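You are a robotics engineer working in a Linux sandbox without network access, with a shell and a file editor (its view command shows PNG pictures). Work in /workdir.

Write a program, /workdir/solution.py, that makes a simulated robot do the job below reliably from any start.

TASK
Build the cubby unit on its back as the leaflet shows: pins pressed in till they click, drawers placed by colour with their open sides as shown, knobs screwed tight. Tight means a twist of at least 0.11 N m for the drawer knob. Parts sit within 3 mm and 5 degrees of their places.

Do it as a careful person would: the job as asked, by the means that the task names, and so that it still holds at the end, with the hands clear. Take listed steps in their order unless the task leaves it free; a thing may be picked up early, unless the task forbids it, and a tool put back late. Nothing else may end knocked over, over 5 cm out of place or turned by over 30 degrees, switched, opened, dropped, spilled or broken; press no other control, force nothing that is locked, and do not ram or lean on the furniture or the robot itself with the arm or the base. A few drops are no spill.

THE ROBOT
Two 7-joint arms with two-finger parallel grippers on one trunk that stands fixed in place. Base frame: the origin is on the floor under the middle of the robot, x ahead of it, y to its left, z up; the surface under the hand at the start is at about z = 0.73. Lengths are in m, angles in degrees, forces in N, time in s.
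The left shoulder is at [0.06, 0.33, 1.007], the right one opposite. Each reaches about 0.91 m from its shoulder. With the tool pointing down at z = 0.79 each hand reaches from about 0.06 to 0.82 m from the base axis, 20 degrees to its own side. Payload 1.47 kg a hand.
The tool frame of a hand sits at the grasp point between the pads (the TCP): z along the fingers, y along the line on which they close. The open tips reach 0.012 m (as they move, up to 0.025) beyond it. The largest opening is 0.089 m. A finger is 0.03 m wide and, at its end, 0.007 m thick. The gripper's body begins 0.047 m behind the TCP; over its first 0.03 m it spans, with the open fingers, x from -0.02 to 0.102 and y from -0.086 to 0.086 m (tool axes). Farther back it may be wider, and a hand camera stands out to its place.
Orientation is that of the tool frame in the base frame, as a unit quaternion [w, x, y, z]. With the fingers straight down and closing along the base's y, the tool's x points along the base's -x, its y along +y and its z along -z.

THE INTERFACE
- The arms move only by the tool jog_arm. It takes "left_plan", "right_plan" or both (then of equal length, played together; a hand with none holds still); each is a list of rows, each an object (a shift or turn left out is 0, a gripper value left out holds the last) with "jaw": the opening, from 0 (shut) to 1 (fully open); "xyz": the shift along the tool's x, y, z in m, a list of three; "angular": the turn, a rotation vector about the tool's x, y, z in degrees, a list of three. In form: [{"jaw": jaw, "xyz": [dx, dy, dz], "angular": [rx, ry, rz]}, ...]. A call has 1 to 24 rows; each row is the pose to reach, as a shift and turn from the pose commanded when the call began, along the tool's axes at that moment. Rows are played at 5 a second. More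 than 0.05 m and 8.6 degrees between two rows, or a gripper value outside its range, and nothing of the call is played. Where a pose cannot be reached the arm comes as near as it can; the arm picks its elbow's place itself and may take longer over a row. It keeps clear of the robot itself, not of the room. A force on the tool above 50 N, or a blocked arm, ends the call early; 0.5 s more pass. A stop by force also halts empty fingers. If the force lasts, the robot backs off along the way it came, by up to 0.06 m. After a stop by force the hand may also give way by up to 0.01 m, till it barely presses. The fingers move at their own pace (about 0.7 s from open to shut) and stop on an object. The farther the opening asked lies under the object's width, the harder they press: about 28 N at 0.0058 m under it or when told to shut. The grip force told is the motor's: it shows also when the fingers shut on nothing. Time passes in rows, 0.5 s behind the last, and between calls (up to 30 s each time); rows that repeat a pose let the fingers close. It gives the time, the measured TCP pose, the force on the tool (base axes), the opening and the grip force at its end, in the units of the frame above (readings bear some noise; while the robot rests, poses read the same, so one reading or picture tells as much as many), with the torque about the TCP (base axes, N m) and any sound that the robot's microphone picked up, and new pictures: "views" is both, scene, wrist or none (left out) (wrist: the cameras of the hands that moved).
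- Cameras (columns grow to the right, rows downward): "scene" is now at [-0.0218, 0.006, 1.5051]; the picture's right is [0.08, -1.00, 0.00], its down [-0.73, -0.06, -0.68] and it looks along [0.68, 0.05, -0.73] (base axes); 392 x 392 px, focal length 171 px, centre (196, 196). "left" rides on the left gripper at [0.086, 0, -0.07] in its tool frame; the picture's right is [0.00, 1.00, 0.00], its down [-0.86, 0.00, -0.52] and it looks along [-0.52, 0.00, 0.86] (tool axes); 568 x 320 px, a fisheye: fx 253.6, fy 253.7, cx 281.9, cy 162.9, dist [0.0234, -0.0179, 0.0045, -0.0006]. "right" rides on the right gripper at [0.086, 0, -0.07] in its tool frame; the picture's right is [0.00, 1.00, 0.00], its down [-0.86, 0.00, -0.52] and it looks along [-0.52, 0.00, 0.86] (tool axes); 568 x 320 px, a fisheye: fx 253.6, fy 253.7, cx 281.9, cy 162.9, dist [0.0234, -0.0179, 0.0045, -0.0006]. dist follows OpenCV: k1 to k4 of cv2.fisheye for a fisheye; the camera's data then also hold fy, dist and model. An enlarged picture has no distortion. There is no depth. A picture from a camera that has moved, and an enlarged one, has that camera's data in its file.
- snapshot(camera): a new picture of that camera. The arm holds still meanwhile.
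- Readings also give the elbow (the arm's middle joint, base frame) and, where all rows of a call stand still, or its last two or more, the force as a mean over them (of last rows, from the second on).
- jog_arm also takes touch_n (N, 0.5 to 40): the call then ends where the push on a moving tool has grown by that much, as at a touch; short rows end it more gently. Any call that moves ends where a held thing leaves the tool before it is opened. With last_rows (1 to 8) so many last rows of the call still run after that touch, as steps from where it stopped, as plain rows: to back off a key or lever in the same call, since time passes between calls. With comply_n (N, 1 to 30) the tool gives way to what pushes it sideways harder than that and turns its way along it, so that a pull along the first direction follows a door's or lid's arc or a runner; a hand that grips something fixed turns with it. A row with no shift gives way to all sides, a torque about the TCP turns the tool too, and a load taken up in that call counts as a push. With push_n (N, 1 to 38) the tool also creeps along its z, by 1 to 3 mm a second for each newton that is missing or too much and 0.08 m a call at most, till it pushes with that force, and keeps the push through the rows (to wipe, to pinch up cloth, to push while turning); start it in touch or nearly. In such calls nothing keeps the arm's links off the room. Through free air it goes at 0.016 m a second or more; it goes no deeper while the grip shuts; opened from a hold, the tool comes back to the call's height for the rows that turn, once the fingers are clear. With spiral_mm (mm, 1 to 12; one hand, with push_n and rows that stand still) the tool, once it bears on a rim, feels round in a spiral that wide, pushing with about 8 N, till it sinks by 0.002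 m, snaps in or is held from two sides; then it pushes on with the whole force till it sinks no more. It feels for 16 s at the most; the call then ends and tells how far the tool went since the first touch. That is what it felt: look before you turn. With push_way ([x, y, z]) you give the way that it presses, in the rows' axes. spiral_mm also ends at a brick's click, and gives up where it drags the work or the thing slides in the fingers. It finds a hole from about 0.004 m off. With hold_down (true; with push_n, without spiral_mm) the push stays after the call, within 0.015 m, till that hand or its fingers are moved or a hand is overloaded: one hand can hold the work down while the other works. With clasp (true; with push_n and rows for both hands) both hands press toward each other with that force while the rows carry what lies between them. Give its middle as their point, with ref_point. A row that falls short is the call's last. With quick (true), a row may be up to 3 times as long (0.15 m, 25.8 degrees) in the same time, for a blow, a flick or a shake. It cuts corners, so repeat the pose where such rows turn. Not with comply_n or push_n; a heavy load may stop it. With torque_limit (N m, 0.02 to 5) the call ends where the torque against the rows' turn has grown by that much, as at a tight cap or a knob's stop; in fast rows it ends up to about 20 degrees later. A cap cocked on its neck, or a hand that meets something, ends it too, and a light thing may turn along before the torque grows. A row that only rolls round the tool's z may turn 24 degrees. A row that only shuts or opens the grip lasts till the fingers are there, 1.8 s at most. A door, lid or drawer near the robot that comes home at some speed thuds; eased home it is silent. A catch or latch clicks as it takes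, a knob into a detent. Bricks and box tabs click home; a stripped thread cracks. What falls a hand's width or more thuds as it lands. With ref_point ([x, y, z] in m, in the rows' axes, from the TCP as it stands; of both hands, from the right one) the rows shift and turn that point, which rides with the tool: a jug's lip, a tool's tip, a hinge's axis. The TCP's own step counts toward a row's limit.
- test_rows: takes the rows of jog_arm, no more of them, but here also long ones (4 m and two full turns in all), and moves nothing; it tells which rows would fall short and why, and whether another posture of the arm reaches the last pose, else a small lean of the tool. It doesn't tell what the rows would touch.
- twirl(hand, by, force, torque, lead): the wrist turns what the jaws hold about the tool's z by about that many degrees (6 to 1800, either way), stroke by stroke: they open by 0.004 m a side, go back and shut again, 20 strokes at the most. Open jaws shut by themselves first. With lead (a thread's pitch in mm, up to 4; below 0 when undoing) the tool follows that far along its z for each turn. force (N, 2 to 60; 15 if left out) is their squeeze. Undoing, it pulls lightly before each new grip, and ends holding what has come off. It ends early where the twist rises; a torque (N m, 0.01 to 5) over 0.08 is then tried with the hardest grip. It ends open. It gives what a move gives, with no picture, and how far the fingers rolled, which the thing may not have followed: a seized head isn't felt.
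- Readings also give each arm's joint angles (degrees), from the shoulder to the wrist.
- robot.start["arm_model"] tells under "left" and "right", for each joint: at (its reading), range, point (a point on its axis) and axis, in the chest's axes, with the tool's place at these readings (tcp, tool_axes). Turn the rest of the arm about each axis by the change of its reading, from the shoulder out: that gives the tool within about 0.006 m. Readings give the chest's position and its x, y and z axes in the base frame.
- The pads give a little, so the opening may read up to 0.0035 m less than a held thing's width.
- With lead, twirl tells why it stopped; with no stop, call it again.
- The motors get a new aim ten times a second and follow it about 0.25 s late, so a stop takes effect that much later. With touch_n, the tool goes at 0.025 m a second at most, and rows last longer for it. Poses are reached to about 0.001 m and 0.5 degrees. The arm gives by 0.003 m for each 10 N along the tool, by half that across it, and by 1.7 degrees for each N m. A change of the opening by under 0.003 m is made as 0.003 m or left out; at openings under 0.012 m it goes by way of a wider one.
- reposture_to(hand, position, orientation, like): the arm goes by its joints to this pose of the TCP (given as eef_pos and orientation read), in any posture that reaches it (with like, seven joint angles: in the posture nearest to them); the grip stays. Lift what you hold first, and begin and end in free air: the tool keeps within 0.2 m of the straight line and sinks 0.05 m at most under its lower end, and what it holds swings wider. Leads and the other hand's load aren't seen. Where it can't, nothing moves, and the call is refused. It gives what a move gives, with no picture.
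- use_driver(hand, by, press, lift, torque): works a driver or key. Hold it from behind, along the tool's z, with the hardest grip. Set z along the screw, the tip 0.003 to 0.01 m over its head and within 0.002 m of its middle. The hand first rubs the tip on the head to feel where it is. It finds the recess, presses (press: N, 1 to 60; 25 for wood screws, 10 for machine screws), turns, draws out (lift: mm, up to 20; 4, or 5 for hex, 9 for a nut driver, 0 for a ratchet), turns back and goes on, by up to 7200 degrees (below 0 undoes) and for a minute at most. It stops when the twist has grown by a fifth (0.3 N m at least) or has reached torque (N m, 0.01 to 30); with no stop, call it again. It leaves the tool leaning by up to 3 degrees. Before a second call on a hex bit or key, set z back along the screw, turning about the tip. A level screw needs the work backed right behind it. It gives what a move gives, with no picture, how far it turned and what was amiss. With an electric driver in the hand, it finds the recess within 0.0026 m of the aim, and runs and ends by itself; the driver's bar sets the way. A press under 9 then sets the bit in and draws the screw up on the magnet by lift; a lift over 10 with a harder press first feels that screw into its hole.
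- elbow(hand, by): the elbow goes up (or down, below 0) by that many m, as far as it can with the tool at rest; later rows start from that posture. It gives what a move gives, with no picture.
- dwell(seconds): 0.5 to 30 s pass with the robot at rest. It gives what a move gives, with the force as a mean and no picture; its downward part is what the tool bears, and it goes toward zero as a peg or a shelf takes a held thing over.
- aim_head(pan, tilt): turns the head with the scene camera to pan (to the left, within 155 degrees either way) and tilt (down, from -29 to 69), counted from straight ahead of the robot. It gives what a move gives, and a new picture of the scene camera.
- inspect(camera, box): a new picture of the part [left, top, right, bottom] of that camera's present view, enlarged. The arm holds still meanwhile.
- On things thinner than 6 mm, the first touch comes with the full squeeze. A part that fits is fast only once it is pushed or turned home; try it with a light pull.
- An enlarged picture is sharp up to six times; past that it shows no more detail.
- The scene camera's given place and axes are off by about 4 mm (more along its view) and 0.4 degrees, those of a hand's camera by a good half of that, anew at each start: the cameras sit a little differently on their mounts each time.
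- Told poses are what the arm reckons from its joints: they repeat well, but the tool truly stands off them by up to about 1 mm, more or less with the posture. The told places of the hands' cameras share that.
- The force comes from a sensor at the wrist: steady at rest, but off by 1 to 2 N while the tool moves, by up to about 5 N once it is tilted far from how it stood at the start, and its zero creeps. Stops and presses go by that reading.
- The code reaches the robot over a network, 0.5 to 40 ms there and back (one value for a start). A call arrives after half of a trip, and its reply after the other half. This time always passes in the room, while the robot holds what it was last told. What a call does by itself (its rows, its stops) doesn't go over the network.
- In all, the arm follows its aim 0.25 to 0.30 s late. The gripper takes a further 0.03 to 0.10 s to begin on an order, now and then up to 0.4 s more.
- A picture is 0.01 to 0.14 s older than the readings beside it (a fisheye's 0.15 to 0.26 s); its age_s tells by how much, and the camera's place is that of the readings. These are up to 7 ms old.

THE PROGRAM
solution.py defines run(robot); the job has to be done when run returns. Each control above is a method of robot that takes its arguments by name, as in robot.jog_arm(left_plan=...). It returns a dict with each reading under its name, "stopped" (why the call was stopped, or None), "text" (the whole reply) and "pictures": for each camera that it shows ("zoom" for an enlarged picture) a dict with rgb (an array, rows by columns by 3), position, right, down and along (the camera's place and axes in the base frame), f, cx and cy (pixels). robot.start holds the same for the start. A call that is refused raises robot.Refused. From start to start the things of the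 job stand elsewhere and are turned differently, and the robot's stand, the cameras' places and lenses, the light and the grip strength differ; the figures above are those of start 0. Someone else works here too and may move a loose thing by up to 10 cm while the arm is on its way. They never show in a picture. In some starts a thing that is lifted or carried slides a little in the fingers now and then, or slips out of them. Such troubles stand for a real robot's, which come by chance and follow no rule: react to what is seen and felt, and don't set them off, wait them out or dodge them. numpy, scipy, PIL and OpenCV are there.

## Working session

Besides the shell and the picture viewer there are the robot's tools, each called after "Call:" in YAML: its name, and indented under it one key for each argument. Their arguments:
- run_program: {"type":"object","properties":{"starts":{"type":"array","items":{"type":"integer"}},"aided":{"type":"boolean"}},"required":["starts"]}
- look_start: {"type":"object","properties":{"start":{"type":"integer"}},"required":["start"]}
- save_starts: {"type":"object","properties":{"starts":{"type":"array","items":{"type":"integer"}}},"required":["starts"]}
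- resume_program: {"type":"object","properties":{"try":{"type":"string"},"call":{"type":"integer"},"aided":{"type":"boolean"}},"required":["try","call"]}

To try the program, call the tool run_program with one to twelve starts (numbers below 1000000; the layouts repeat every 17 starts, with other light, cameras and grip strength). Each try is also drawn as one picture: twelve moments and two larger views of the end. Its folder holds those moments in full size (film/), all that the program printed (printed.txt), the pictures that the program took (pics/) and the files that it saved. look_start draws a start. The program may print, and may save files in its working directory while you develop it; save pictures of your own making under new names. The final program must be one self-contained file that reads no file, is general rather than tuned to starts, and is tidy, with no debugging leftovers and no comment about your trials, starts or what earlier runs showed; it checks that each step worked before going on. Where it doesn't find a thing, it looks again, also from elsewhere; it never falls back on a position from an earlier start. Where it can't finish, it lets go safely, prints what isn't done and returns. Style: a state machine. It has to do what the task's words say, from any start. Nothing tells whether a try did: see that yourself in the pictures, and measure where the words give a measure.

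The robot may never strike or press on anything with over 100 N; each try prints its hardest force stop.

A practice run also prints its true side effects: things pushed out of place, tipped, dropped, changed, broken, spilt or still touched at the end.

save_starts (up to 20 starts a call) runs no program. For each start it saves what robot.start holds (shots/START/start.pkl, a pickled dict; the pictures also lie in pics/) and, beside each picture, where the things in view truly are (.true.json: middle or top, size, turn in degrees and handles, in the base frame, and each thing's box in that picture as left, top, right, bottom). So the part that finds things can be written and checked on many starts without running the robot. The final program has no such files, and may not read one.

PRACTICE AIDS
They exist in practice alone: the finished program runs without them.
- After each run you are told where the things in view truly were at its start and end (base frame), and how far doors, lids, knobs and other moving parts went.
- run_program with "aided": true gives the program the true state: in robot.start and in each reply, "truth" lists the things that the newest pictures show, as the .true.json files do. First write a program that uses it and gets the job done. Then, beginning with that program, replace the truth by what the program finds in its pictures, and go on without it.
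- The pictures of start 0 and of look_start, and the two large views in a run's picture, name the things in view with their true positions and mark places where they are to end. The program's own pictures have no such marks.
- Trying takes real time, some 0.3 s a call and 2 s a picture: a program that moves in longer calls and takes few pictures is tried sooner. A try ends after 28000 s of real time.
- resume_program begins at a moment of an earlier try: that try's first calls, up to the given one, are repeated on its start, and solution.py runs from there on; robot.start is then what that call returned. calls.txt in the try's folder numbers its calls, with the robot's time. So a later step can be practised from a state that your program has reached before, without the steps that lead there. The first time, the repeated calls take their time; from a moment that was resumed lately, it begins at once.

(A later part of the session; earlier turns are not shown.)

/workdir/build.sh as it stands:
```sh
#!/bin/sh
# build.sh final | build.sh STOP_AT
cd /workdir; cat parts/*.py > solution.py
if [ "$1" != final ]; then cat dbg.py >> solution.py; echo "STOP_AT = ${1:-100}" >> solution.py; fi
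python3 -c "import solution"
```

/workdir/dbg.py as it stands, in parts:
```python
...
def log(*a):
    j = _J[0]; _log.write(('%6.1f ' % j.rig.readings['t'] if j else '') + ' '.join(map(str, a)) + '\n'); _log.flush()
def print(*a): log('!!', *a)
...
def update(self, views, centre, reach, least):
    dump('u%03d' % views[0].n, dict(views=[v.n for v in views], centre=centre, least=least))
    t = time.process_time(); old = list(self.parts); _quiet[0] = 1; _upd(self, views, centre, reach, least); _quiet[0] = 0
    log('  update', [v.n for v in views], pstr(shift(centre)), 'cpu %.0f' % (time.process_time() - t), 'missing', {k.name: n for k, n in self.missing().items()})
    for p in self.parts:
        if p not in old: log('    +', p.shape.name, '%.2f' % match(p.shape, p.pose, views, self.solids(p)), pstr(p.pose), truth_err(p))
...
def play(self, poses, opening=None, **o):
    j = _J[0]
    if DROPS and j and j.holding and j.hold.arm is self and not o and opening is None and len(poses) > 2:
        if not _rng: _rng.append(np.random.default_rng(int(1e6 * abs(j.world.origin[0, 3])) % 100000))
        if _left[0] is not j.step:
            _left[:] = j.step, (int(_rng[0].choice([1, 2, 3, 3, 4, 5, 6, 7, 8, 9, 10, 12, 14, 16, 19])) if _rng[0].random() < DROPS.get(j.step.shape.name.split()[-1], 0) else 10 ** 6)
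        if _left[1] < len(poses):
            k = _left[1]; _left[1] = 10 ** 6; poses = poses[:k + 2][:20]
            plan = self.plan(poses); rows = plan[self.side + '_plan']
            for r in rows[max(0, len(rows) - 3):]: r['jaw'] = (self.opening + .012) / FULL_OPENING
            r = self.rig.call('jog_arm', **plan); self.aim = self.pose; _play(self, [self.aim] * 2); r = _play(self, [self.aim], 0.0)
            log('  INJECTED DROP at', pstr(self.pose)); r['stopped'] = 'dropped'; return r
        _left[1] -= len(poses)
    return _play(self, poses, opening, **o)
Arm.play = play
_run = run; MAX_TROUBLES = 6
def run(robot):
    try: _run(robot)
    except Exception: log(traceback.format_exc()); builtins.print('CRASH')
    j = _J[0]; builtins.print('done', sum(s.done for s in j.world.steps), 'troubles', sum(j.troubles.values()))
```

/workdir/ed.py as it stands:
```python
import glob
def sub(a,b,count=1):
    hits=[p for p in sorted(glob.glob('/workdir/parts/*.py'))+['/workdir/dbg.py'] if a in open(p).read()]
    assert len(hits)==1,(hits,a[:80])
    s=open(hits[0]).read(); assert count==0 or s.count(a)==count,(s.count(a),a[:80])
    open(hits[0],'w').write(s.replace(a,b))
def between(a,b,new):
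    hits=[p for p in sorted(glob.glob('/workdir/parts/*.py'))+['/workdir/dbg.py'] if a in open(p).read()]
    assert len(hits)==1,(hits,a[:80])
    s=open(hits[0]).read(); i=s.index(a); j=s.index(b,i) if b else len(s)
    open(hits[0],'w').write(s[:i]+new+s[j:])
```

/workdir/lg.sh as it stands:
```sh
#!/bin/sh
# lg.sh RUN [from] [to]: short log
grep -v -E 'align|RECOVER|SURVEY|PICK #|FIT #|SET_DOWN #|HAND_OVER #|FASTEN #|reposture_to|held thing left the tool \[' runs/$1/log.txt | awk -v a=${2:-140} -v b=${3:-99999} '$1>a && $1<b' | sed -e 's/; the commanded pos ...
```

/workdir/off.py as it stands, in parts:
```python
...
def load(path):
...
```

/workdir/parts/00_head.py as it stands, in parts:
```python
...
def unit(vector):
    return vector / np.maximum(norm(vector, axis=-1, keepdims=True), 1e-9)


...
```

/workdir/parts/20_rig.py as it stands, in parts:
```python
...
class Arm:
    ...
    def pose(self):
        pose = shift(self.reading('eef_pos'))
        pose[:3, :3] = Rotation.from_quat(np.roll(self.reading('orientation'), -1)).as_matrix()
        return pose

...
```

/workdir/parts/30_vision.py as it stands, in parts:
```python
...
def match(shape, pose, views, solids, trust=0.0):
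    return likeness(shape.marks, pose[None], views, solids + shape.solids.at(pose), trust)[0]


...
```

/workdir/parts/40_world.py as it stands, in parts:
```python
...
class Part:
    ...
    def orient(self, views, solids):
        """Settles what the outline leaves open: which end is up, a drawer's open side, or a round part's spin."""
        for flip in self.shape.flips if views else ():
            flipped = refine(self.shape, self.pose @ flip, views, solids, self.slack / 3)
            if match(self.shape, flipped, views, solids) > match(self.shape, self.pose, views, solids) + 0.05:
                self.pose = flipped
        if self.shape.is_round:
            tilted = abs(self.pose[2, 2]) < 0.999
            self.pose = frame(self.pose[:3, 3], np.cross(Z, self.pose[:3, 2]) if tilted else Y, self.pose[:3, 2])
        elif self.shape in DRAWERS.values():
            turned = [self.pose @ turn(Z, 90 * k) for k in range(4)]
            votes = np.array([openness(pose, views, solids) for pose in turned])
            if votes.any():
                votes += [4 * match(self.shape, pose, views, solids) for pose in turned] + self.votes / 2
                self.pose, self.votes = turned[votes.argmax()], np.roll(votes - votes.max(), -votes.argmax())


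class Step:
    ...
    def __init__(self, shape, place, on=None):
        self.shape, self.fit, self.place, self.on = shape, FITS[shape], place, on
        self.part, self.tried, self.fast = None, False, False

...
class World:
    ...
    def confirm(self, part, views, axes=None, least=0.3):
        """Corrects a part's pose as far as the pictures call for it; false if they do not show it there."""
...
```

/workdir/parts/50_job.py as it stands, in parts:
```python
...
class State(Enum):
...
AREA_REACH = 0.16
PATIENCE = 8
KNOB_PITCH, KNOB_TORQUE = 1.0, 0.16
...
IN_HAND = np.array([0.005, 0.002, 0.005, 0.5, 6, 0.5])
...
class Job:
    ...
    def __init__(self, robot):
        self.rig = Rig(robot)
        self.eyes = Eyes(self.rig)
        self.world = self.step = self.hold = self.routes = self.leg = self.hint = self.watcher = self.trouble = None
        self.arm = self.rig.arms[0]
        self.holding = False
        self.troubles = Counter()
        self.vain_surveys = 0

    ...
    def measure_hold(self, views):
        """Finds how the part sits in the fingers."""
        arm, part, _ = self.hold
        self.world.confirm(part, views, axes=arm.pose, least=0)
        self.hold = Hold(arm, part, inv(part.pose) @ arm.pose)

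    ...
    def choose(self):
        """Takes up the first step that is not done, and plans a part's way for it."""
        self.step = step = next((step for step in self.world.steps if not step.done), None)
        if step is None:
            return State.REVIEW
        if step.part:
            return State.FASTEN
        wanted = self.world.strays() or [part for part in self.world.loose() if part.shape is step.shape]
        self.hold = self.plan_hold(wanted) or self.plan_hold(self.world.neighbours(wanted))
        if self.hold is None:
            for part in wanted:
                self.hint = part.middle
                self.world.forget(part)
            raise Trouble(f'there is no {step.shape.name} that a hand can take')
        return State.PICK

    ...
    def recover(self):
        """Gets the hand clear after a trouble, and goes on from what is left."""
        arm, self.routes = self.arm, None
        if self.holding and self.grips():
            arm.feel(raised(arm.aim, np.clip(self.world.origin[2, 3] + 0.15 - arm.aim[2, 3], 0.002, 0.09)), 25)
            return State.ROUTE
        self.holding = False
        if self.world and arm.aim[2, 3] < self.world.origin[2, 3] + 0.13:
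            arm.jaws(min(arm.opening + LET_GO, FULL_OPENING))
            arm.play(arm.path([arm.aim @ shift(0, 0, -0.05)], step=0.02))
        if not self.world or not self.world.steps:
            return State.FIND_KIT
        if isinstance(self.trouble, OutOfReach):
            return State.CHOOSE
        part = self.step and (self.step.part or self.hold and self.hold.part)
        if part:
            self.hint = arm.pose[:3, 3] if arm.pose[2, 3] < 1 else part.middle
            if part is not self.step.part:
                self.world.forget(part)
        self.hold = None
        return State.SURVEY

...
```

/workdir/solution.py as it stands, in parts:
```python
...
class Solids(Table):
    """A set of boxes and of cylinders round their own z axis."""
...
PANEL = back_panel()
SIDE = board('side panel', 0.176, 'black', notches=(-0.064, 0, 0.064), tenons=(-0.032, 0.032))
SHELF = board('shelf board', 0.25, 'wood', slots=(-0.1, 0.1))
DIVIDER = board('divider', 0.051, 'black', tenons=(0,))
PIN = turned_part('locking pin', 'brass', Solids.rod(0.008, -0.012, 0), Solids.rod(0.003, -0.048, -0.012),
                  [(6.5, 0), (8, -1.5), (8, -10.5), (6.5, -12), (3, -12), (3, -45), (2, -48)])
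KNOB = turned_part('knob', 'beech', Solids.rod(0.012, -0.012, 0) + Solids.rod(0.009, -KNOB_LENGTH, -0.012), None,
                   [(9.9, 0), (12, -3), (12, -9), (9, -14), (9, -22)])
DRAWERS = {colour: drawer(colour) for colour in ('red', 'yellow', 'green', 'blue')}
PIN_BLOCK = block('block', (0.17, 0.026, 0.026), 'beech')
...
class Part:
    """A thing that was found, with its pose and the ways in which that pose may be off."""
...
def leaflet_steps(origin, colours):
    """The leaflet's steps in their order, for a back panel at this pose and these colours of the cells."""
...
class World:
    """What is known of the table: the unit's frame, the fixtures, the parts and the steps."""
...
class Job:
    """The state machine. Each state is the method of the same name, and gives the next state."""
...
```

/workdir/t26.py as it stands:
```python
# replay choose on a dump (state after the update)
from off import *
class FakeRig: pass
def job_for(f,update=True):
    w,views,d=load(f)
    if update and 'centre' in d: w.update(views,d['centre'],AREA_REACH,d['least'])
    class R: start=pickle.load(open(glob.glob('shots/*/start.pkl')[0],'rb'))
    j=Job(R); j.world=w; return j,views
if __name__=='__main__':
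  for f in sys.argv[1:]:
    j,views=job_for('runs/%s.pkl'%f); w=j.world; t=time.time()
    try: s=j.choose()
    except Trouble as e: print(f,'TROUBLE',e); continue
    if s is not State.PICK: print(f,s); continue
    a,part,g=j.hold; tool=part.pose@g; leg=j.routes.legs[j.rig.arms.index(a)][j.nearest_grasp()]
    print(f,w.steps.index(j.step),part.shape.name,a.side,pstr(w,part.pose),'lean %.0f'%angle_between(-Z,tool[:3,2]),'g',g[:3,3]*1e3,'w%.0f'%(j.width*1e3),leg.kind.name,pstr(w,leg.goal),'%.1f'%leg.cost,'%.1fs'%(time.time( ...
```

```bash
cd /workdir; python - <<'E'
from ed import *
sub("match(self.shape, self.pose, views, solids) + 0.05:","match(self.shape, self.pose, views, solids) + 0.08:")
sub('''        self.world.confirm(part, views, axes=arm.pose, least=0)
''','''        if not self.world.confirm(part, views, axes=arm.pose, least=0.25):
            part.slack = 2.5 * IN_HAND
            self.world.confirm(part, views, axes=arm.pose, least=0)
''')
sub('''        self.holding = False
        if self.world and arm.aim[2, 3] < self.world.origin[2, 3] + 0.13:''','''        dropped, self.holding, tcp = self.holding, False, arm.pose[:3, 3]
        if self.world and tcp[2] < self.world.origin[2, 3] + 0.13:''')
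sub('''            self.hint = arm.pose[:3, 3] if arm.pose[2, 3] < 1 else part.middle
''','''            self.hint = part.middle + dropped * unit(tcp - part.middle) * max(norm(tcp - part.middle) - 0.05, 0)
''')
sub('''        if isinstance(self.trouble, OutOfReach):
            return State.CHOOSE''','''        if isinstance(self.trouble, OutOfReach) and not dropped:
            return State.CHOOSE''')
sub('''        if step.part:
            return State.FASTEN
''','''        step.goes += 1
        if step.goes > 3 * PATIENCE:
            return State.FINISH
        if step.part:
            return State.FASTEN
''')
sub("self.part, self.tried, self.fast = None, False, False","self.part, self.tried, self.fast, self.goes = None, False, False, 0")
E
sed -i 's/w.loose(DRAWERS\[.green.\])/w.loose()/' t26.py; ./lg.sh 022_start32 170; ./lg.sh 022_start20 170;  ./lg.sh 022_start37 170
```

```text
 182.6 leg FIT [ 0. -100. 70.] y-0 t0.0 0.3
 187.4 INJECTED DROP at [-31.5 12. 151.9] y28 t168.8
 187.4 !! FIT: the right hand did not get there: dropped
 205.2 confirm divider [32, 33, 34, 35] False 0.14>0.14 d [0. 0. 0.] rot 0.0 [-159.8 94.6 66. ] y91 t0.0 
 205.2 update [32, 33, 34, 35] [-31.5 12. 20. ] y-0 t0.0 missing {}
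 205.2 + divider 0.64 [-159.7 167.3 47.5] y90 t56.4 ERR[-1. 2.3 2.1] ty0.0 tt56
 205.2 + side panel 0.51 [-111.4 120.6 16.6] y-139 t83.6 ERR[-3.7 3.2 1.6] ty-41.0 tt83
 205.2 STEP 0 side panel left [-111.4 120.6 16.6] y-139 t83.6 lean 6 roll -112 g [-64. 14.3 -35. ] w70 HAND_OVER 11.7
 221.2 leg HAND_OVER [-165.3 34.8 343.6] y-44 t60.0 11.7
 234.2 leg FIT [ 0. -100. 70.] y-0 t0.0 0.3
 249.1 STEP 1 side panel left [-146.9 271. 66. ] y90 t0.0 lean 0 roll -74 g [ 0. 0. -15.1] w12 FIT 0.0
 266.2 leg FIT [ 0. 100. 70.] y180 t0.0 0.0
 271.9 INJECTED DROP at [-0.1 99.3 93.8] y-0 t179.8
 271.9 !! FIT: the left hand did not get there: dropped
 274.9 leg FIT [ 0. 100. 70.] y180 t0.0 0.0
 279.1 confirm side panel [46, 47] True 0.09>0.20 d [ -2.2 -0.4 -14.8] rot 0.2 [-2.6 99.8 93.5] y180 t0.5 ERR[-2.5 0.5 15.5] ty91.0 tt0
 281.8 #198 jog_arm {'touch_n': 12} stopped in row 4 (left hand): touch [] tcp [ 2.7 99.9 84.7] w12.0
 282.6 confirm side panel [48, 49] True 0.19>0.53 d [ -0. 1.2 -14.5] rot 1.1 [ 0. 100.2 70.6] y180 t1.3 ERR[-1.7 0.4 0.6] ty90.0 tt0
 288.3 STEP 2 shelf board left [-29.4 299.5 58. ] y-90 t0.0 lean 15 roll -89 g [ -5.4 0. -15.9] w12 FIT 0.7
 302.9 leg FIT [64. 0. 70.] y-90 t0.0 0.7
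 319.3 STEP 3 shelf board left [ 89.3 298.2 57.9] y-90 t0.0 lean 0 roll 97 g [ 0. 0. -15.1] w12 FIT 0.0
 337.2 leg FIT [ 0. 0. 70.] y90 t0.0 0.0
 358.0 STEP 4 shelf board left [ 30.5 299. 57.9] y-90 t0.0 lean 0 roll 98 g [ 0. 0. -15.1] w12 FIT 0.0
 375.6 leg FIT [-64. 0. 70.] y90 t0.0 0.0
 379.5 INJECTED DROP at [ 7.2 223.7 136.3] y45 t179.9
 379.5 !! FIT: the left hand did not get there: dropped
 395.6 update [63, 64, 65, 66] [ 7.2 223.7 20. ] y-0 t0.0 missing {}
 395.6 + shelf board 0.67 [-46.6 278.2 18.5] y-115 t85.2 ERR[-0.1 -0.2 2.6] ty-115.0 tt86
 395.6 STEP 4 shelf board left [-46.6 278.2 18.5] y-115 t85.2 lean 9 roll -98 g [ 60.3 13.8 -35. ] w70 HAND_OVER 11.5
 411.2 leg HAND_OVER [-124.9 23.1 343.5] y14 t60.0 11.5
 425.9 leg FIT [-64. 0. 70.] y90 t0.0 0.5
 451.8 FINISH #326
 460.5 !! Not done: locking pin, locking pin, locking pin, locking pin, divider, divider, divider, green drawer, blue drawer, yellow drawer, red drawe
 181.3 leg FIT [ 0. -100. 70.] y-0 t0.0 0.3
 195.1 STEP 1 side panel left [-150.3 269.9 66. ] y90 t0.0 lean 0 roll -74 g [ 0. 0. -15.1] w12 FIT 0.0
 212.4 leg FIT [ 0. 100. 70.] y180 t0.0 0.0
 216.7 INJECTED DROP at [-50. 156.3 137.6] y-30 t179.8
 216.7 !! FIT: the left hand did not get there: dropped
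 231.5 update [37, 38, 39, 40] [-50. 156.3 20. ] y0 t0.0 missing {}
 231.5 + side panel 0.60 [-62.6 210. 69.7] y126 t23.7 ERR[1.8 0.8 1.6] ty38.0 tt24
 231.5 STEP 1 side panel left [-62.6 210. 69.7] y126 t23.7 lean 25 roll -44 g [ 40.4 0. -15.9] w12 FIT 0.3
 245.4 leg FIT [ 0. 100. 70.] y180 t0.0 0.3
 257.2 STEP 2 shelf board left [-28.5 299.2 58. ] y-90 t0.0 lean 15 roll -89 g [ -5.4 0. -15.9] w12 FIT 0.8
 276.1 leg FIT [64. -0. 70.] y-90 t0.0 0.8
 294.8 STEP 3 shelf board left [ 89.1 299.6 58. ] y90 t0.0 lean 0 roll -83 g [ 0. 0. -15.1] w12 FIT 0.0
 309.1 leg FIT [-0. -0. 70.] y90 t0.0 0.0
 326.5 STEP 4 shelf board left [ 28.1 300.1 58.1] y-90 t0.0 lean 0 roll 98 g [ 0. 0. -15.1] w12 FIT 0.0
 345.1 leg FIT [-64. -0. 70.] y90 t0.0 0.0
 348.0 INJECTED DROP at [ 19.9 275.4 131.7] y75 t179.9
 348.0 !! FIT: the left hand did not get there: dropped
 365.1 update [57, 58, 59, 60] [ 19.9 275.5 20.1] y0 t0.0 missing {}
 365.1 + shelf board 0.62 [ 28.4 299.5 58.1] y89 t0.0 ERR[ 0.2 0.4 -0.1] ty-91.0 tt0
 365.1 STEP 4 shelf board left [ 28.4 299.5 58.1] y89 t0.0 lean 0 roll -83 g [ 0. 0. -15.1] w12 FIT 0.0
 380.2 leg FIT [-64. -0. 70.] y90 t0.0 0.0
 397.8 FINISH #278
 406.5 !! Not done: locking pin, locking pin, locking pin, locking pin, divider, divider, divider, green drawer, blue drawer, yellow drawer, red drawe
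 174.8 update [27, 28, 29, 30] [-100. 0. 20.] y-0 t0.0 missing {}
 174.8 + divider 0.59 [-159.3 -0.1 66. ] y90 t0.0 ERR[ 0.5 -0.5 0.2] ty0.0 tt0
 174.8 + divider 0.57 [-159.5 95. 66. ] y91 t0.0 ERR[ 0.2 -0.5 0.2] ty0.0 tt0
 174.8 + divider 0.56 [-159.6 -94.7 66. ] y-90 t0.0 ERR[ 0.3 -0.1 0.2] ty0.0 tt0
 174.8 + locking pin 0.43 [-205.2 -114.4 36. ] y-0 t0.0 ERR[-0.2 0.1 0.2] ty123.0 tt0
 174.8 STEP 0 side panel right [-149.8 269.9 66. ] y90 t0.0 lean 15 roll 39 g [ -5.4 0. -15.9] w12 FIT 0.3
 189.7 leg FIT [ 0. -100. 70.] y-0 t0.0 0.3
 203.8 STEP 1 side panel left [-88.8 270.9 66.1] y90 t0.0 lean 0 roll -76 g [ 0. 0. -15.1] w12 FIT 0.0
 220.9 leg FIT [ 0. 100. 70.] y180 t0.0 0.0
 230.8 #152 jog_arm {'touch_n': 12} stopped in row 6 (left hand): touch [] tcp [ 1.3 98.7 63. ] w12.1
 237.6 STEP 2 shelf board left [-31.6 299.8 58.1] y-90 t0.0 lean 15 roll 107 g [ 5.4 0. -15.9] w12 FIT 0.8
 255.4 leg FIT [64. -0. 70.] y90 t0.0 0.8
 261.8 INJECTED DROP at [ 29.9 109.4 174.2] y-25 t176.0
 261.8 !! FIT: the left hand did not get there: dropped
 276.3 update [44, 45, 46, 47] [ 29.9 109.4 20. ] y0 t0.0 missing {}
 276.3 + shelf board 0.59 [ 7.7 172.2 58.3] y-6 t17.0 ERR[-0. -1.1 1.9] ty174.0 tt16
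 276.3 STEP 2 shelf board left [ 28.4 300.1 58.1] y-90 t0.0 lean 15 roll 105 g [ 5.4 0. -15.9] w12 FIT 0.8
 289.8 leg FIT [64. -0. 70.] y90 t0.0 0.8
 310.9 STEP 3 shelf board left [ 87.7 300.7 58. ] y-90 t0.0 lean 0 roll 97 g [ 0. 0. -15.1] w12 FIT 0.0
 328.8 leg FIT [ 0. -0. 70.] y90 t0.0 0.0
 332.9 INJECTED DROP at [ 58.4 200.6 138.2] y30 t179.9
 332.9 !! FIT: the left hand did not get there: dropped
 348.9 confirm shelf board [54, 55, 56, 57] False 0.06>0.06 d [0. 0. 0.] rot 0.0 [ 6.9 172.6 58.2] y-6 t17.0 
 348.9 update [54, 55, 56, 57] [ 58.4 200.6 20. ] y0 t0.0 missing {'shelf board': 1}
 348.9 + shelf board 0.61 [114.4 196.7 9.6] y-133 t87.5 ERR[0.1 0.1 2.2] ty-134.0 tt89
 369.5 update [58, 59, 60, 61] [130. 300. 20.] y0 t0.0 missing {'shelf board': 1}
 389.7 update [62, 63, 64, 65] [-30. 290. 20.] y0 t0.0 missing {}
 389.7 + shelf board 0.67 [ 12.9 229.4 -6. ] y-6 t90.0 ERR[ 0.4 -1. 0.1] ty174.0 tt90
 389.7 STEP 3 shelf board left [114.4 196.2 8.8] y-133 t87.5 lean 3 roll 65 g [ 64. -14.3 -35. ] w70 HAND_OVER 11.8
 403.3 leg HAND_OVER [-156.9 24. 343.4] y150 t60.0 11.8
 415.7 leg FIT [ 0. -0. 70.] y-90 t0.0 0.0
 436.7 STEP 4 shelf board left [ 11.8 229.8 -6.1] y-5 t90.0 lean 0 roll 15 g [-64. -14.3 -35. ] w70 HAND_OVER 11.9
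 454.4 leg HAND_OVER [-115.4 34.8 343.2] y-136 t60.0 11.9
 469.2 leg FIT [-64. -0. 70.] y-90 t0.0 0.5
 492.3 FINISH #349
 500.1 !! Not done: locking pin, locking pin, locking pin, locking pin, divider, divider, divider, green drawer, blue drawer, yellow drawer, red drawe
```

```bash
cd /workdir; python - <<'E'
s=open('dbg.py').read()
s=s.replace("if not _rng: _rng.append(np.random.default_rng(int(1e6 * abs(j.world.origin[0, 3])) % 100000))","if not _rng: _rng.append(np.random.default_rng(SEED + int(1e6 * abs(j.world.origin[0, 3])) % 100000))")
s=s.replace("_run = run; MAX_TROUBLES = 6","""RESUME = None; SEED = 0
def _resume(robot):
    import base64
    d, start = pickle.loads(base64.b64decode(RESUME)); now = robot.start
    class R:
        Refused = robot.Refused
        def __getattr__(self, k): return getattr(robot, k)
    r = R(); r.start = start; start['pictures'] = {k: dict(p, rgb=np.zeros(p['rgb'])) for k, p in start['pictures'].items()}
    j = Job(r); j.rig.readings.update(now); _J[0] = j
    for a in j.rig.arms: a.aim = a.pose
    SH = {s.name: s for s in [PANEL, SIDE, SHELF, DIVIDER, PIN, KNOB, PIN_BLOCK, *DRAWERS.values()]}
    w = j.world = World(d['origin']); w.props = [Solids(*c) for c in d['props']]; w.colours = d['colours']
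    w.parts = [Part(SH[n], p, s) for n, p, s in d['parts']]; w.steps = leaflet_steps(w.origin, w.colours)
    for s, (k, f) in zip(w.steps, d['steps']): s.part = None if k is None else w.parts[k]; s.fast = s.tried = f
    for k, (m, wood) in d['cams'].items(): j.eyes.cameras[k].mount = m; j.eyes.cameras[k].wood = wood
    j.find_kit = lambda: State.CHOOSE
    j.run()
_run = run; MAX_TROUBLES = 6""")
s=s.replace("    try: _run(robot)","    try: _resume(robot) if RESUME else _run(robot)")
open('dbg.py','w').write(s)
E
cat > mkres.py <<'E'
# mkres.py RUN STEP STOP 'extra python' : builds a resuming solution, prints the call number
import sys,re,pickle,base64,os,glob
run,step,stop,extra=sys.argv[1:5]
L=open('runs/%s/log.txt'%run).read().split('\n')
i=next(i for i,l in enumerate(L) if re.search(r' STEP %s '%step,l))
call=int(re.search(r'#(\d+)',L[i+1])[1])
n=int(next(re.search(r'\[(\d+)',l)[1] for l in L[i::-1] if 'confirm' in l))
d=pickle.load(open('runs/%s/c%03d.pkl'%(run,n),'rb'))
start=pickle.load(open('shots/%s/start.pkl'%run.split('start')[1],'rb'))
start['pictures']={k:dict(p,rgb=p['rgb'].shape) for k,p in start['pictures'].items()}
os.system('./build.sh %s'%stop)
open('solution.py','a').write('RESUME = %r\n%s\n'%(base64.b64encode(pickle.dumps((d,start))),extra))
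print('call',call)
E
ls shots
```

```text
0
1
10
11
12
13
14
15
16
2
3
4
5
6
7
8
9
```

Call:
save_starts:
  starts: [30,31,33,34]

```text
shots/30: start.pkl, pics/000_scene.true.json, pics/000_right.true.json, pics/000_left.true.json
shots/31: start.pkl, pics/000_scene.true.json, pics/000_right.true.json, pics/000_left.true.json
shots/33: start.pkl, pics/000_scene.true.json, pics/000_right.true.json, pics/000_left.true.json
shots/34: start.pkl, pics/000_scene.true.json, pics/000_right.true.json, pics/000_left.true.json
```

```bash
cd /workdir; python mkres.py 021_start33 12 16 "DROPS = {'drawer': 1}; MAX_TROUBLES = 14; SEED = 1"
```

```text
call 453
```

Call:
resume_program:
  try: "021_start33"
  call: 453
  aided: true

```text
start 33: the program ran to its end; ended at 853 s after 191 calls; force stops 0; side effects: none; picture: runs/024_start33/film.png
truly, at the start (base frame, m): side panel middle [0.44, 0.32, 0.781], turned 0.0 degrees; side panel middle [0.5, 0.32, 0.781], turned 0.0 degrees; shelf board middle [0.56, 0.35, 0.777], turned -90.0 degrees; shelf board middle [0.62, 0.35, 0.777], turned -90.0 degrees; shelf board middle [0.68, 0.35, 0.777], turned -90.0 degrees; divider middle [0.43, 0.145, 0.781], turned 0.0 degrees; divider middle [0.43, 0.05, 0.781], turned 0.0 degrees; divider middle [0.43, -0.045, 0.781], turned 0.0 degrees; small red drawer middle [0.715, -0.285, 0.786], turned 30.0 degrees; small yellow drawer middle [0.576, -0.284, 0.786], turned -34.0 degrees; small blue drawer middle [0.67, -0.165, 0.786], turned -100.0 degrees; small green drawer middle [0.58, -0.165, 0.786], turned -82.0 degrees; drawer knob middle [0.495, -0.145, 0.753], turned -90.0 degrees; locking pin middle [0.397, -0.101, 0.766], turned 69.0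 degrees; drawer knob middle [0.495, -0.201, 0.753], turned -90.0 degrees; locking pin middle [0.374, -0.174, 0.766], turned 92.0 degrees
truly, at the end (base frame, m): side panel middle [0.591, -0.051, 0.785], turned 90.0 degrees; side panel middle [0.591, 0.149, 0.785], turned 90.0 degrees; shelf board middle [0.527, 0.05, 0.789], turned -90.0 degrees; shelf board middle [0.591, 0.05, 0.789], turned -90.0 degrees; shelf board middle [0.655, 0.05, 0.789], turned 90.0 degrees; divider middle [0.623, 0.083, 0.785], turned 90.0 degrees; divider middle [0.623, 0.016, 0.785], turned 90.0 degrees; divider middle [0.559, 0.016, 0.785], turned 90.0 degrees; small red drawer middle [0.622, 0.115, 0.798], turned -90.0 degrees; small yellow drawer middle [0.623, 0.049, 0.798], turned -90.0 degrees; small blue drawer middle [0.623, -0.017, 0.798], turned -91.0 degrees; small green drawer middle [0.56, -0.017, 0.798], turned -90.0 degrees; drawer knob middle [0.495, -0.145, 0.753], turned -90.0 degrees; locking pin middle [0.655, 0.149, 0.812], turned -142.0 degrees; drawer knob middle [0.495, -0.201, 0.753], turned -90.0 degrees; locking pin middle [0.655, -0.051, 0.812], turned -28.0 degrees
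done 16 troubles 5
```

```bash
cd /workdir; d=$(ls runs | tail -1); echo $d; ./lg.sh $d
```

```text
024_start33
 608.9 STEP 12 green drawer right [ -12.2 -215. 67.9] y-82 t0.0 lean 0 roll -10 g [0. 0. 8.7] w53 FIT 1.0
 624.2 leg FIT [-32. -66.7 94. ] y-90 t0.0 1.0
 630.1 confirm green drawer [1, 2] True 0.28>0.29 d [ 0.2 -0.2 0.6] rot 0.4 [-30.7 -65.8 180.3] y-90 t0.5 ERR[-0.6 0.4 -0.1] ty-90.0 tt0 [0.0, -0.83, 
 639.2 STEP 13 blue drawer right [ 77.3 -214.7 67.8] y-100 t0.0 lean 0 roll -25 g [0. 0. 8.7] w53 FIT 1.2
 653.3 leg FIT [ 32. -66.7 94. ] y-90 t0.0 1.2
 659.3 confirm blue drawer [6, 7] True 0.29>0.30 d [ 0.6 -0.1 0.5] rot 0.3 [ 33.6 -66.2 179.7] y-90 t0.4 ERR[-0.9 -0.4 0.5] ty-89.0 tt0 [0.0, -1.76, -
 668.4 STEP 14 yellow drawer right [ -17.2 -333.8 67.8] y-33 t0.0 lean 15 roll 58 g [ 0. -4.7 8.1] w53 FIT 2.5
 685.0 INJECTED DROP at [ -19.5 -337.7 162.4] y56 t164.9
 685.0 !! PICK: the right hand was stopped: dropped
 698.4 update [11, 12, 13, 14] [ -18.5 -336.1 20. ] y-0 t0.0 missing {}
 698.4 + yellow drawer 0.59 [ -15.5 -335.3 68. ] y-39 t0.0 ERR[-0.1 -0.6 0.9] ty-39.0 tt0
 698.4 STEP 14 yellow drawer right [ -15.5 -335.3 68. ] y-39 t0.0 lean 15 roll 52 g [ 0. -4.7 8.1] w53 FIT 2.5
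 712.1 leg FIT [32. -0. 94.] y-90 t0.0 2.5
 728.0 STEP 15 red drawer right [ 123.3 -335.3 67.6] y30 t0.0 lean 15 roll 122 g [ 0. -4.7 8.1] w53 FIT 3.9
 736.7 #100 test_rows {} right hand would fall short: row 8 (row 8: the arm is stretched; short by 0.01 m and 0.0 degrees; another posture of the arm 
 736.7 #102 test_rows {} right hand would fall short: row 8 (row 8: the arm is stretched; short by 0.01 m and 0.0 degrees; another posture of the arm 
 736.7 !! PICK: the right arm cannot get there
 736.7 STEP 15 red drawer right [ 123.3 -335.3 67.6] y30 t0.0 lean 15 roll -58 g [ 0. -4.7 8.1] w53 FIT 5.4
 736.7 #103 test_rows {} right hand would fall short: row 6 (row 6: the arm is stretched; short by 0.01 m and 0.0 degrees; another posture of the arm 
 738.4 #106 test_rows {} right hand would fall short: row 6 (row 6: the arm is stretched; short by 0.01 m and 0.0 degrees; another posture of the arm 
 738.4 #108 test_rows {} right hand would fall short: row 6 (row 6: the arm is stretched; short by 0.01 m and 0.0 degrees; another posture of the arm 
 738.4 !! PICK: the right arm cannot get there
 738.4 STEP 15 red drawer right [ 123.3 -335.3 67.6] y30 t0.0 lean 30 roll -75 g [0. 9.1 6.3] w53 SET_DOWN 9.1
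 749.6 leg SET_DOWN [-160. 180. 68.1] y180 t0.0 9.1
 753.1 INJECTED DROP at [ 117.7 -327.9 209.3] y-60 t150.1
 753.1 !! SET_DOWN: the right hand was stopped: dropped
 770.0 update [21, 22, 23, 24] [ 120.1 -331.8 19.9] y-0 t0.0 missing {}
 770.0 + red drawer 0.48 [ 25.1 -395.7 14.4] y-60 t90.0 ERR[4.7 1.7 0.9] ty-8.0 tt90
 770.0 STEP 15 red drawer right [ 25.1 -395.7 14.4] y-60 t90.0 lean 45 roll 44 g [ 0. 12.9 3.4] w53 SET_DOWN 11.5
 784.0 leg SET_DOWN [-160. 180. 68.1] y180 t0.0 11.5
 793.4 #150 jog_arm {'touch_n': 4} stopped in row 7 (right hand): touch [] tcp [-160. 166.7 71.2] w50.0
 795.5 STEP 15 red drawer left [-159.1 180.6 68.1] y180 t0.0 lean 0 roll -75 g [0. 0. 8.7] w53 FIT 1.6
 816.1 leg FIT [ 32. 66.7 102. ] y-90 t0.0 1.6
 823.7 confirm red drawer [29, 30] True 0.29>0.39 d [-0.2 0.3 -1.6] rot 1.1 [ 29.4 66.6 177.8] y-0 t1.1 ERR[-0.5 0.3 -0.5] ty0.0 tt0 [0.0, -4.7, -1.64
 823.7 !! FIT: the red drawer is held otherwise than planned
 825.1 leg FIT [32. 66.7 88. ] y-90 t0.0 0.8
 844.9 FINISH #187
 853.2 !! Not done: knob, knob, knob, knob.
```

```bash
cd /workdir; sed -i 's/\[1, 2, 3, 3, 4, 5, 6, 7, 8, 9, 10, 12, 14, 16, 19\]/[2, 3, 4, 5, 6, 7, 8, 9, 10, 11, 12, 13]/' dbg.py; sed -i 's/^PATIENCE = 8/PATIENCE = 12/; s/step.goes > 3 \* PATIENCE/step.goes > 2 * PATIENCE/' parts/50_job.py; python mkres.py 021_start33 12 16 "DROPS = {'drawer': 1}; MAX_TROUBLES = 14; SEED = 2"
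```

```text
call 453
```

Call:
resume_program:
  try: "021_start33"
  call: 453
  aided: true

```text
start 33: the program ran to its end; ended at 940 s after 241 calls; force stops 0; side effects: none; picture: runs/025_start33/film.png
truly, at the start (base frame, m): side panel middle [0.44, 0.32, 0.781], turned 0.0 degrees; side panel middle [0.5, 0.32, 0.781], turned 0.0 degrees; shelf board middle [0.56, 0.35, 0.777], turned -90.0 degrees; shelf board middle [0.62, 0.35, 0.777], turned -90.0 degrees; shelf board middle [0.68, 0.35, 0.777], turned -90.0 degrees; divider middle [0.43, 0.145, 0.781], turned 0.0 degrees; divider middle [0.43, 0.05, 0.781], turned 0.0 degrees; divider middle [0.43, -0.045, 0.781], turned 0.0 degrees; small red drawer middle [0.715, -0.285, 0.786], turned 30.0 degrees; small yellow drawer middle [0.576, -0.284, 0.786], turned -34.0 degrees; small blue drawer middle [0.67, -0.165, 0.786], turned -100.0 degrees; small green drawer middle [0.58, -0.165, 0.786], turned -82.0 degrees; drawer knob middle [0.495, -0.145, 0.753], turned -90.0 degrees; locking pin middle [0.397, -0.101, 0.766], turned 69.0 degrees; drawer knob middle [0.495, -0.201, 0.753], turned -90.0 degrees; locking pin middle [0.374, -0.174, 0.766], turned 92.0 degrees
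truly, at the end (base frame, m): side panel middle [0.591, -0.051, 0.785], turned 90.0 degrees; side panel middle [0.591, 0.15, 0.785], turned 90.0 degrees; shelf board middle [0.527, 0.05, 0.789], turned -90.0 degrees; shelf board middle [0.591, 0.049, 0.789], turned -90.0 degrees; shelf board middle [0.655, 0.05, 0.789], turned 90.0 degrees; divider middle [0.623, 0.083, 0.785], turned 90.0 degrees; divider middle [0.623, 0.016, 0.785], turned 90.0 degrees; divider middle [0.559, 0.016, 0.785], turned 90.0 degrees; small red drawer middle [0.622, 0.117, 0.798], turned -90.0 degrees; small yellow drawer middle [0.624, 0.049, 0.798], turned -89.0 degrees; small blue drawer middle [0.622, -0.017, 0.798], turned -90.0 degrees; small green drawer middle [0.559, -0.018, 0.798], turned -90.0 degrees; drawer knob middle [0.495, -0.145, 0.753], turned -90.0 degrees; locking pin middle [0.655, 0.15, 0.812], turned -141.0 degrees; drawer knob middle [0.495, -0.201, 0.753], turned -90.0 degrees; locking pin middle [0.655, -0.051, 0.812], turned -28.0 degrees
done 16 troubles 4
```

```bash
cd /workdir; sed -i 's/reposture_to|/reposture_to|test_rows|/; s/0\\.\[3-9\]\[0-9\]>/0\\.(2[5-9]|[3-9][0-9])>/' lg.sh; d=$(ls runs | tail -1); echo $d; ./lg.sh $d
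```

```text
025_start33
 608.9 STEP 12 green drawer right [ -12.2 -215. 67.9] y-82 t0.0 lean 0 roll -10 g [0. 0. 8.7] w53 FIT 1.0
 625.5 leg FIT [-32. -66.7 94. ] y-90 t0.0 1.0
 630.5 INJECTED DROP at [-31.5 -67.1 189.4] y0 t179.9
 630.5 !! FIT: the right hand was stopped: dropped
 645.7 update [1, 2, 3, 4] [ -25.7 -111.4 19.9] y-0 t0.0 missing {}
 645.7 + green drawer 0.51 [ -19.3 -219.3 14.6] y101 t90.0 ERR[-0.6 -2.4 0.8] ty87.0 tt90
 645.7 STEP 12 green drawer left [ -19.3 -219.3 14.6] y101 t90.0 lean 30 roll -60 g [34.1 0. 3.3] w50 SET_DOWN 11.6
 663.0 leg SET_DOWN [-160. 180. 67.9] y-120 t0.0 11.6
 671.7 #43 jog_arm {'touch_n': 4} stopped in row 7 (left hand): touch [] tcp [-176.4 149.6 71. ] w50.5
 673.8 STEP 12 green drawer left [-159.2 179.8 67.9] y-120 t0.0 lean 0 roll -15 g [0. 0. 8.7] w53 FIT 1.0
 688.7 leg FIT [-32. -66.7 94. ] y-90 t0.0 1.0
 705.7 STEP 13 blue drawer right [ 78.2 -214.9 67.9] y-100 t0.0 lean 0 roll -25 g [0. 0. 8.7] w53 FIT 1.2
 722.1 leg FIT [ 32. -66.7 94. ] y-90 t0.0 1.2
 723.9 #82 jog_arm {} ['heard: thud'] tcp [ 33.1 -66.5 192.5] w65.3
 726.2 INJECTED DROP at [ 32.6 -66.1 193.3] y-0 t179.8
 726.2 !! FIT: the right hand was stopped: dropped
 741.4 update [14, 15, 16, 17] [ 45.7 -108.9 19.9] y-0 t0.0 missing {}
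 741.4 + blue drawer 0.63 [ 71.3 -153.7 70.6] y-91 t8.1 ERR[-0.9 -0.1 -1.8] ty-90.0 tt9
 741.4 STEP 13 blue drawer right [ 71.3 -153.7 70.6] y-91 t8.1 lean 17 roll 76 g [22.8 0. 11.9] w50 FIT 2.3
 755.8 leg FIT [ 32. -66.7 102. ] y-90 t0.0 2.3
 770.0 STEP 14 yellow drawer right [ -16.9 -333.3 68. ] y-33 t0.0 lean 15 roll 58 g [ 0. -4.7 8.1] w53 FIT 2.5
 786.8 INJECTED DROP at [ -19. -338.7 163. ] y58 t165.0
 786.8 !! PICK: the right hand was stopped: dropped
 803.1 update [24, 25, 26, 27] [ -18.1 -337.4 20. ] y-0 t0.0 missing {}
 803.1 + yellow drawer 0.60 [ -17.6 -335.7 68.1] y-31 t0.0 ERR[-0.4 -0.6 0.8] ty-32.0 tt0
 803.1 STEP 14 yellow drawer right [ -17.6 -335.7 68.1] y-31 t0.0 lean 15 roll 61 g [ 0. -4.7 8.1] w53 FIT 2.5
 816.6 leg FIT [32. 0. 94.] y-90 t0.0 2.5
 832.8 STEP 15 red drawer right [ 123.6 -333.7 68. ] y30 t0.0 lean 15 roll 122 g [ 0. -4.7 8.1] w53 FIT 3.8
 849.4 leg FIT [32. 66.7 94. ] y-90 t0.0 3.8
 851.4 #179 jog_arm {} ['heard: thud'] tcp [ 102.5 -243.5 207.8] w65.3
 853.5 INJECTED DROP at [ 102.6 -243.6 207.8] y92 t169.9
 853.5 !! FIT: the right hand was stopped: dropped
 865.9 update [34, 35, 36, 37] [ 110.8 -278.3 20. ] y-0 t0.0 missing {}
 865.9 + red drawer 0.45 [ 231.8 -227. 1.1] y-55 t90.0 ERR[-4. -2.2 0.3] ty-55.0 tt90
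 865.9 STEP 15 red drawer right [ 231.8 -227. 1.1] y-55 t90.0 lean 15 roll 29 g [ 0. -34.6 -76.7] w53 SET_DOWN 16.2
 880.5 leg SET_DOWN [ 60. -400. 13.1] y180 t90.0 16.2
 888.0 #208 jog_arm {'touch_n': 4} stopped in row 7 (right hand): touch [] tcp [ 60.1 -322.6 49.2] w52.7
 890.1 STEP 15 red drawer right [ 60.2 -398.8 13.1] y180 t90.0 lean 60 roll 112 g [ 0. -9.1 6.3] w53 FIT 5.2
 911.1 leg FIT [32. 66.7 94. ] y-90 t0.0 5.2
 929.1 FINISH #236
 940.4 !! Not done: knob, knob, knob, knob.
```

```bash
cd /workdir; ./build.sh 100; echo "MAX_TROUBLES = 12" >> solution.py
```

```text
(no output)
```

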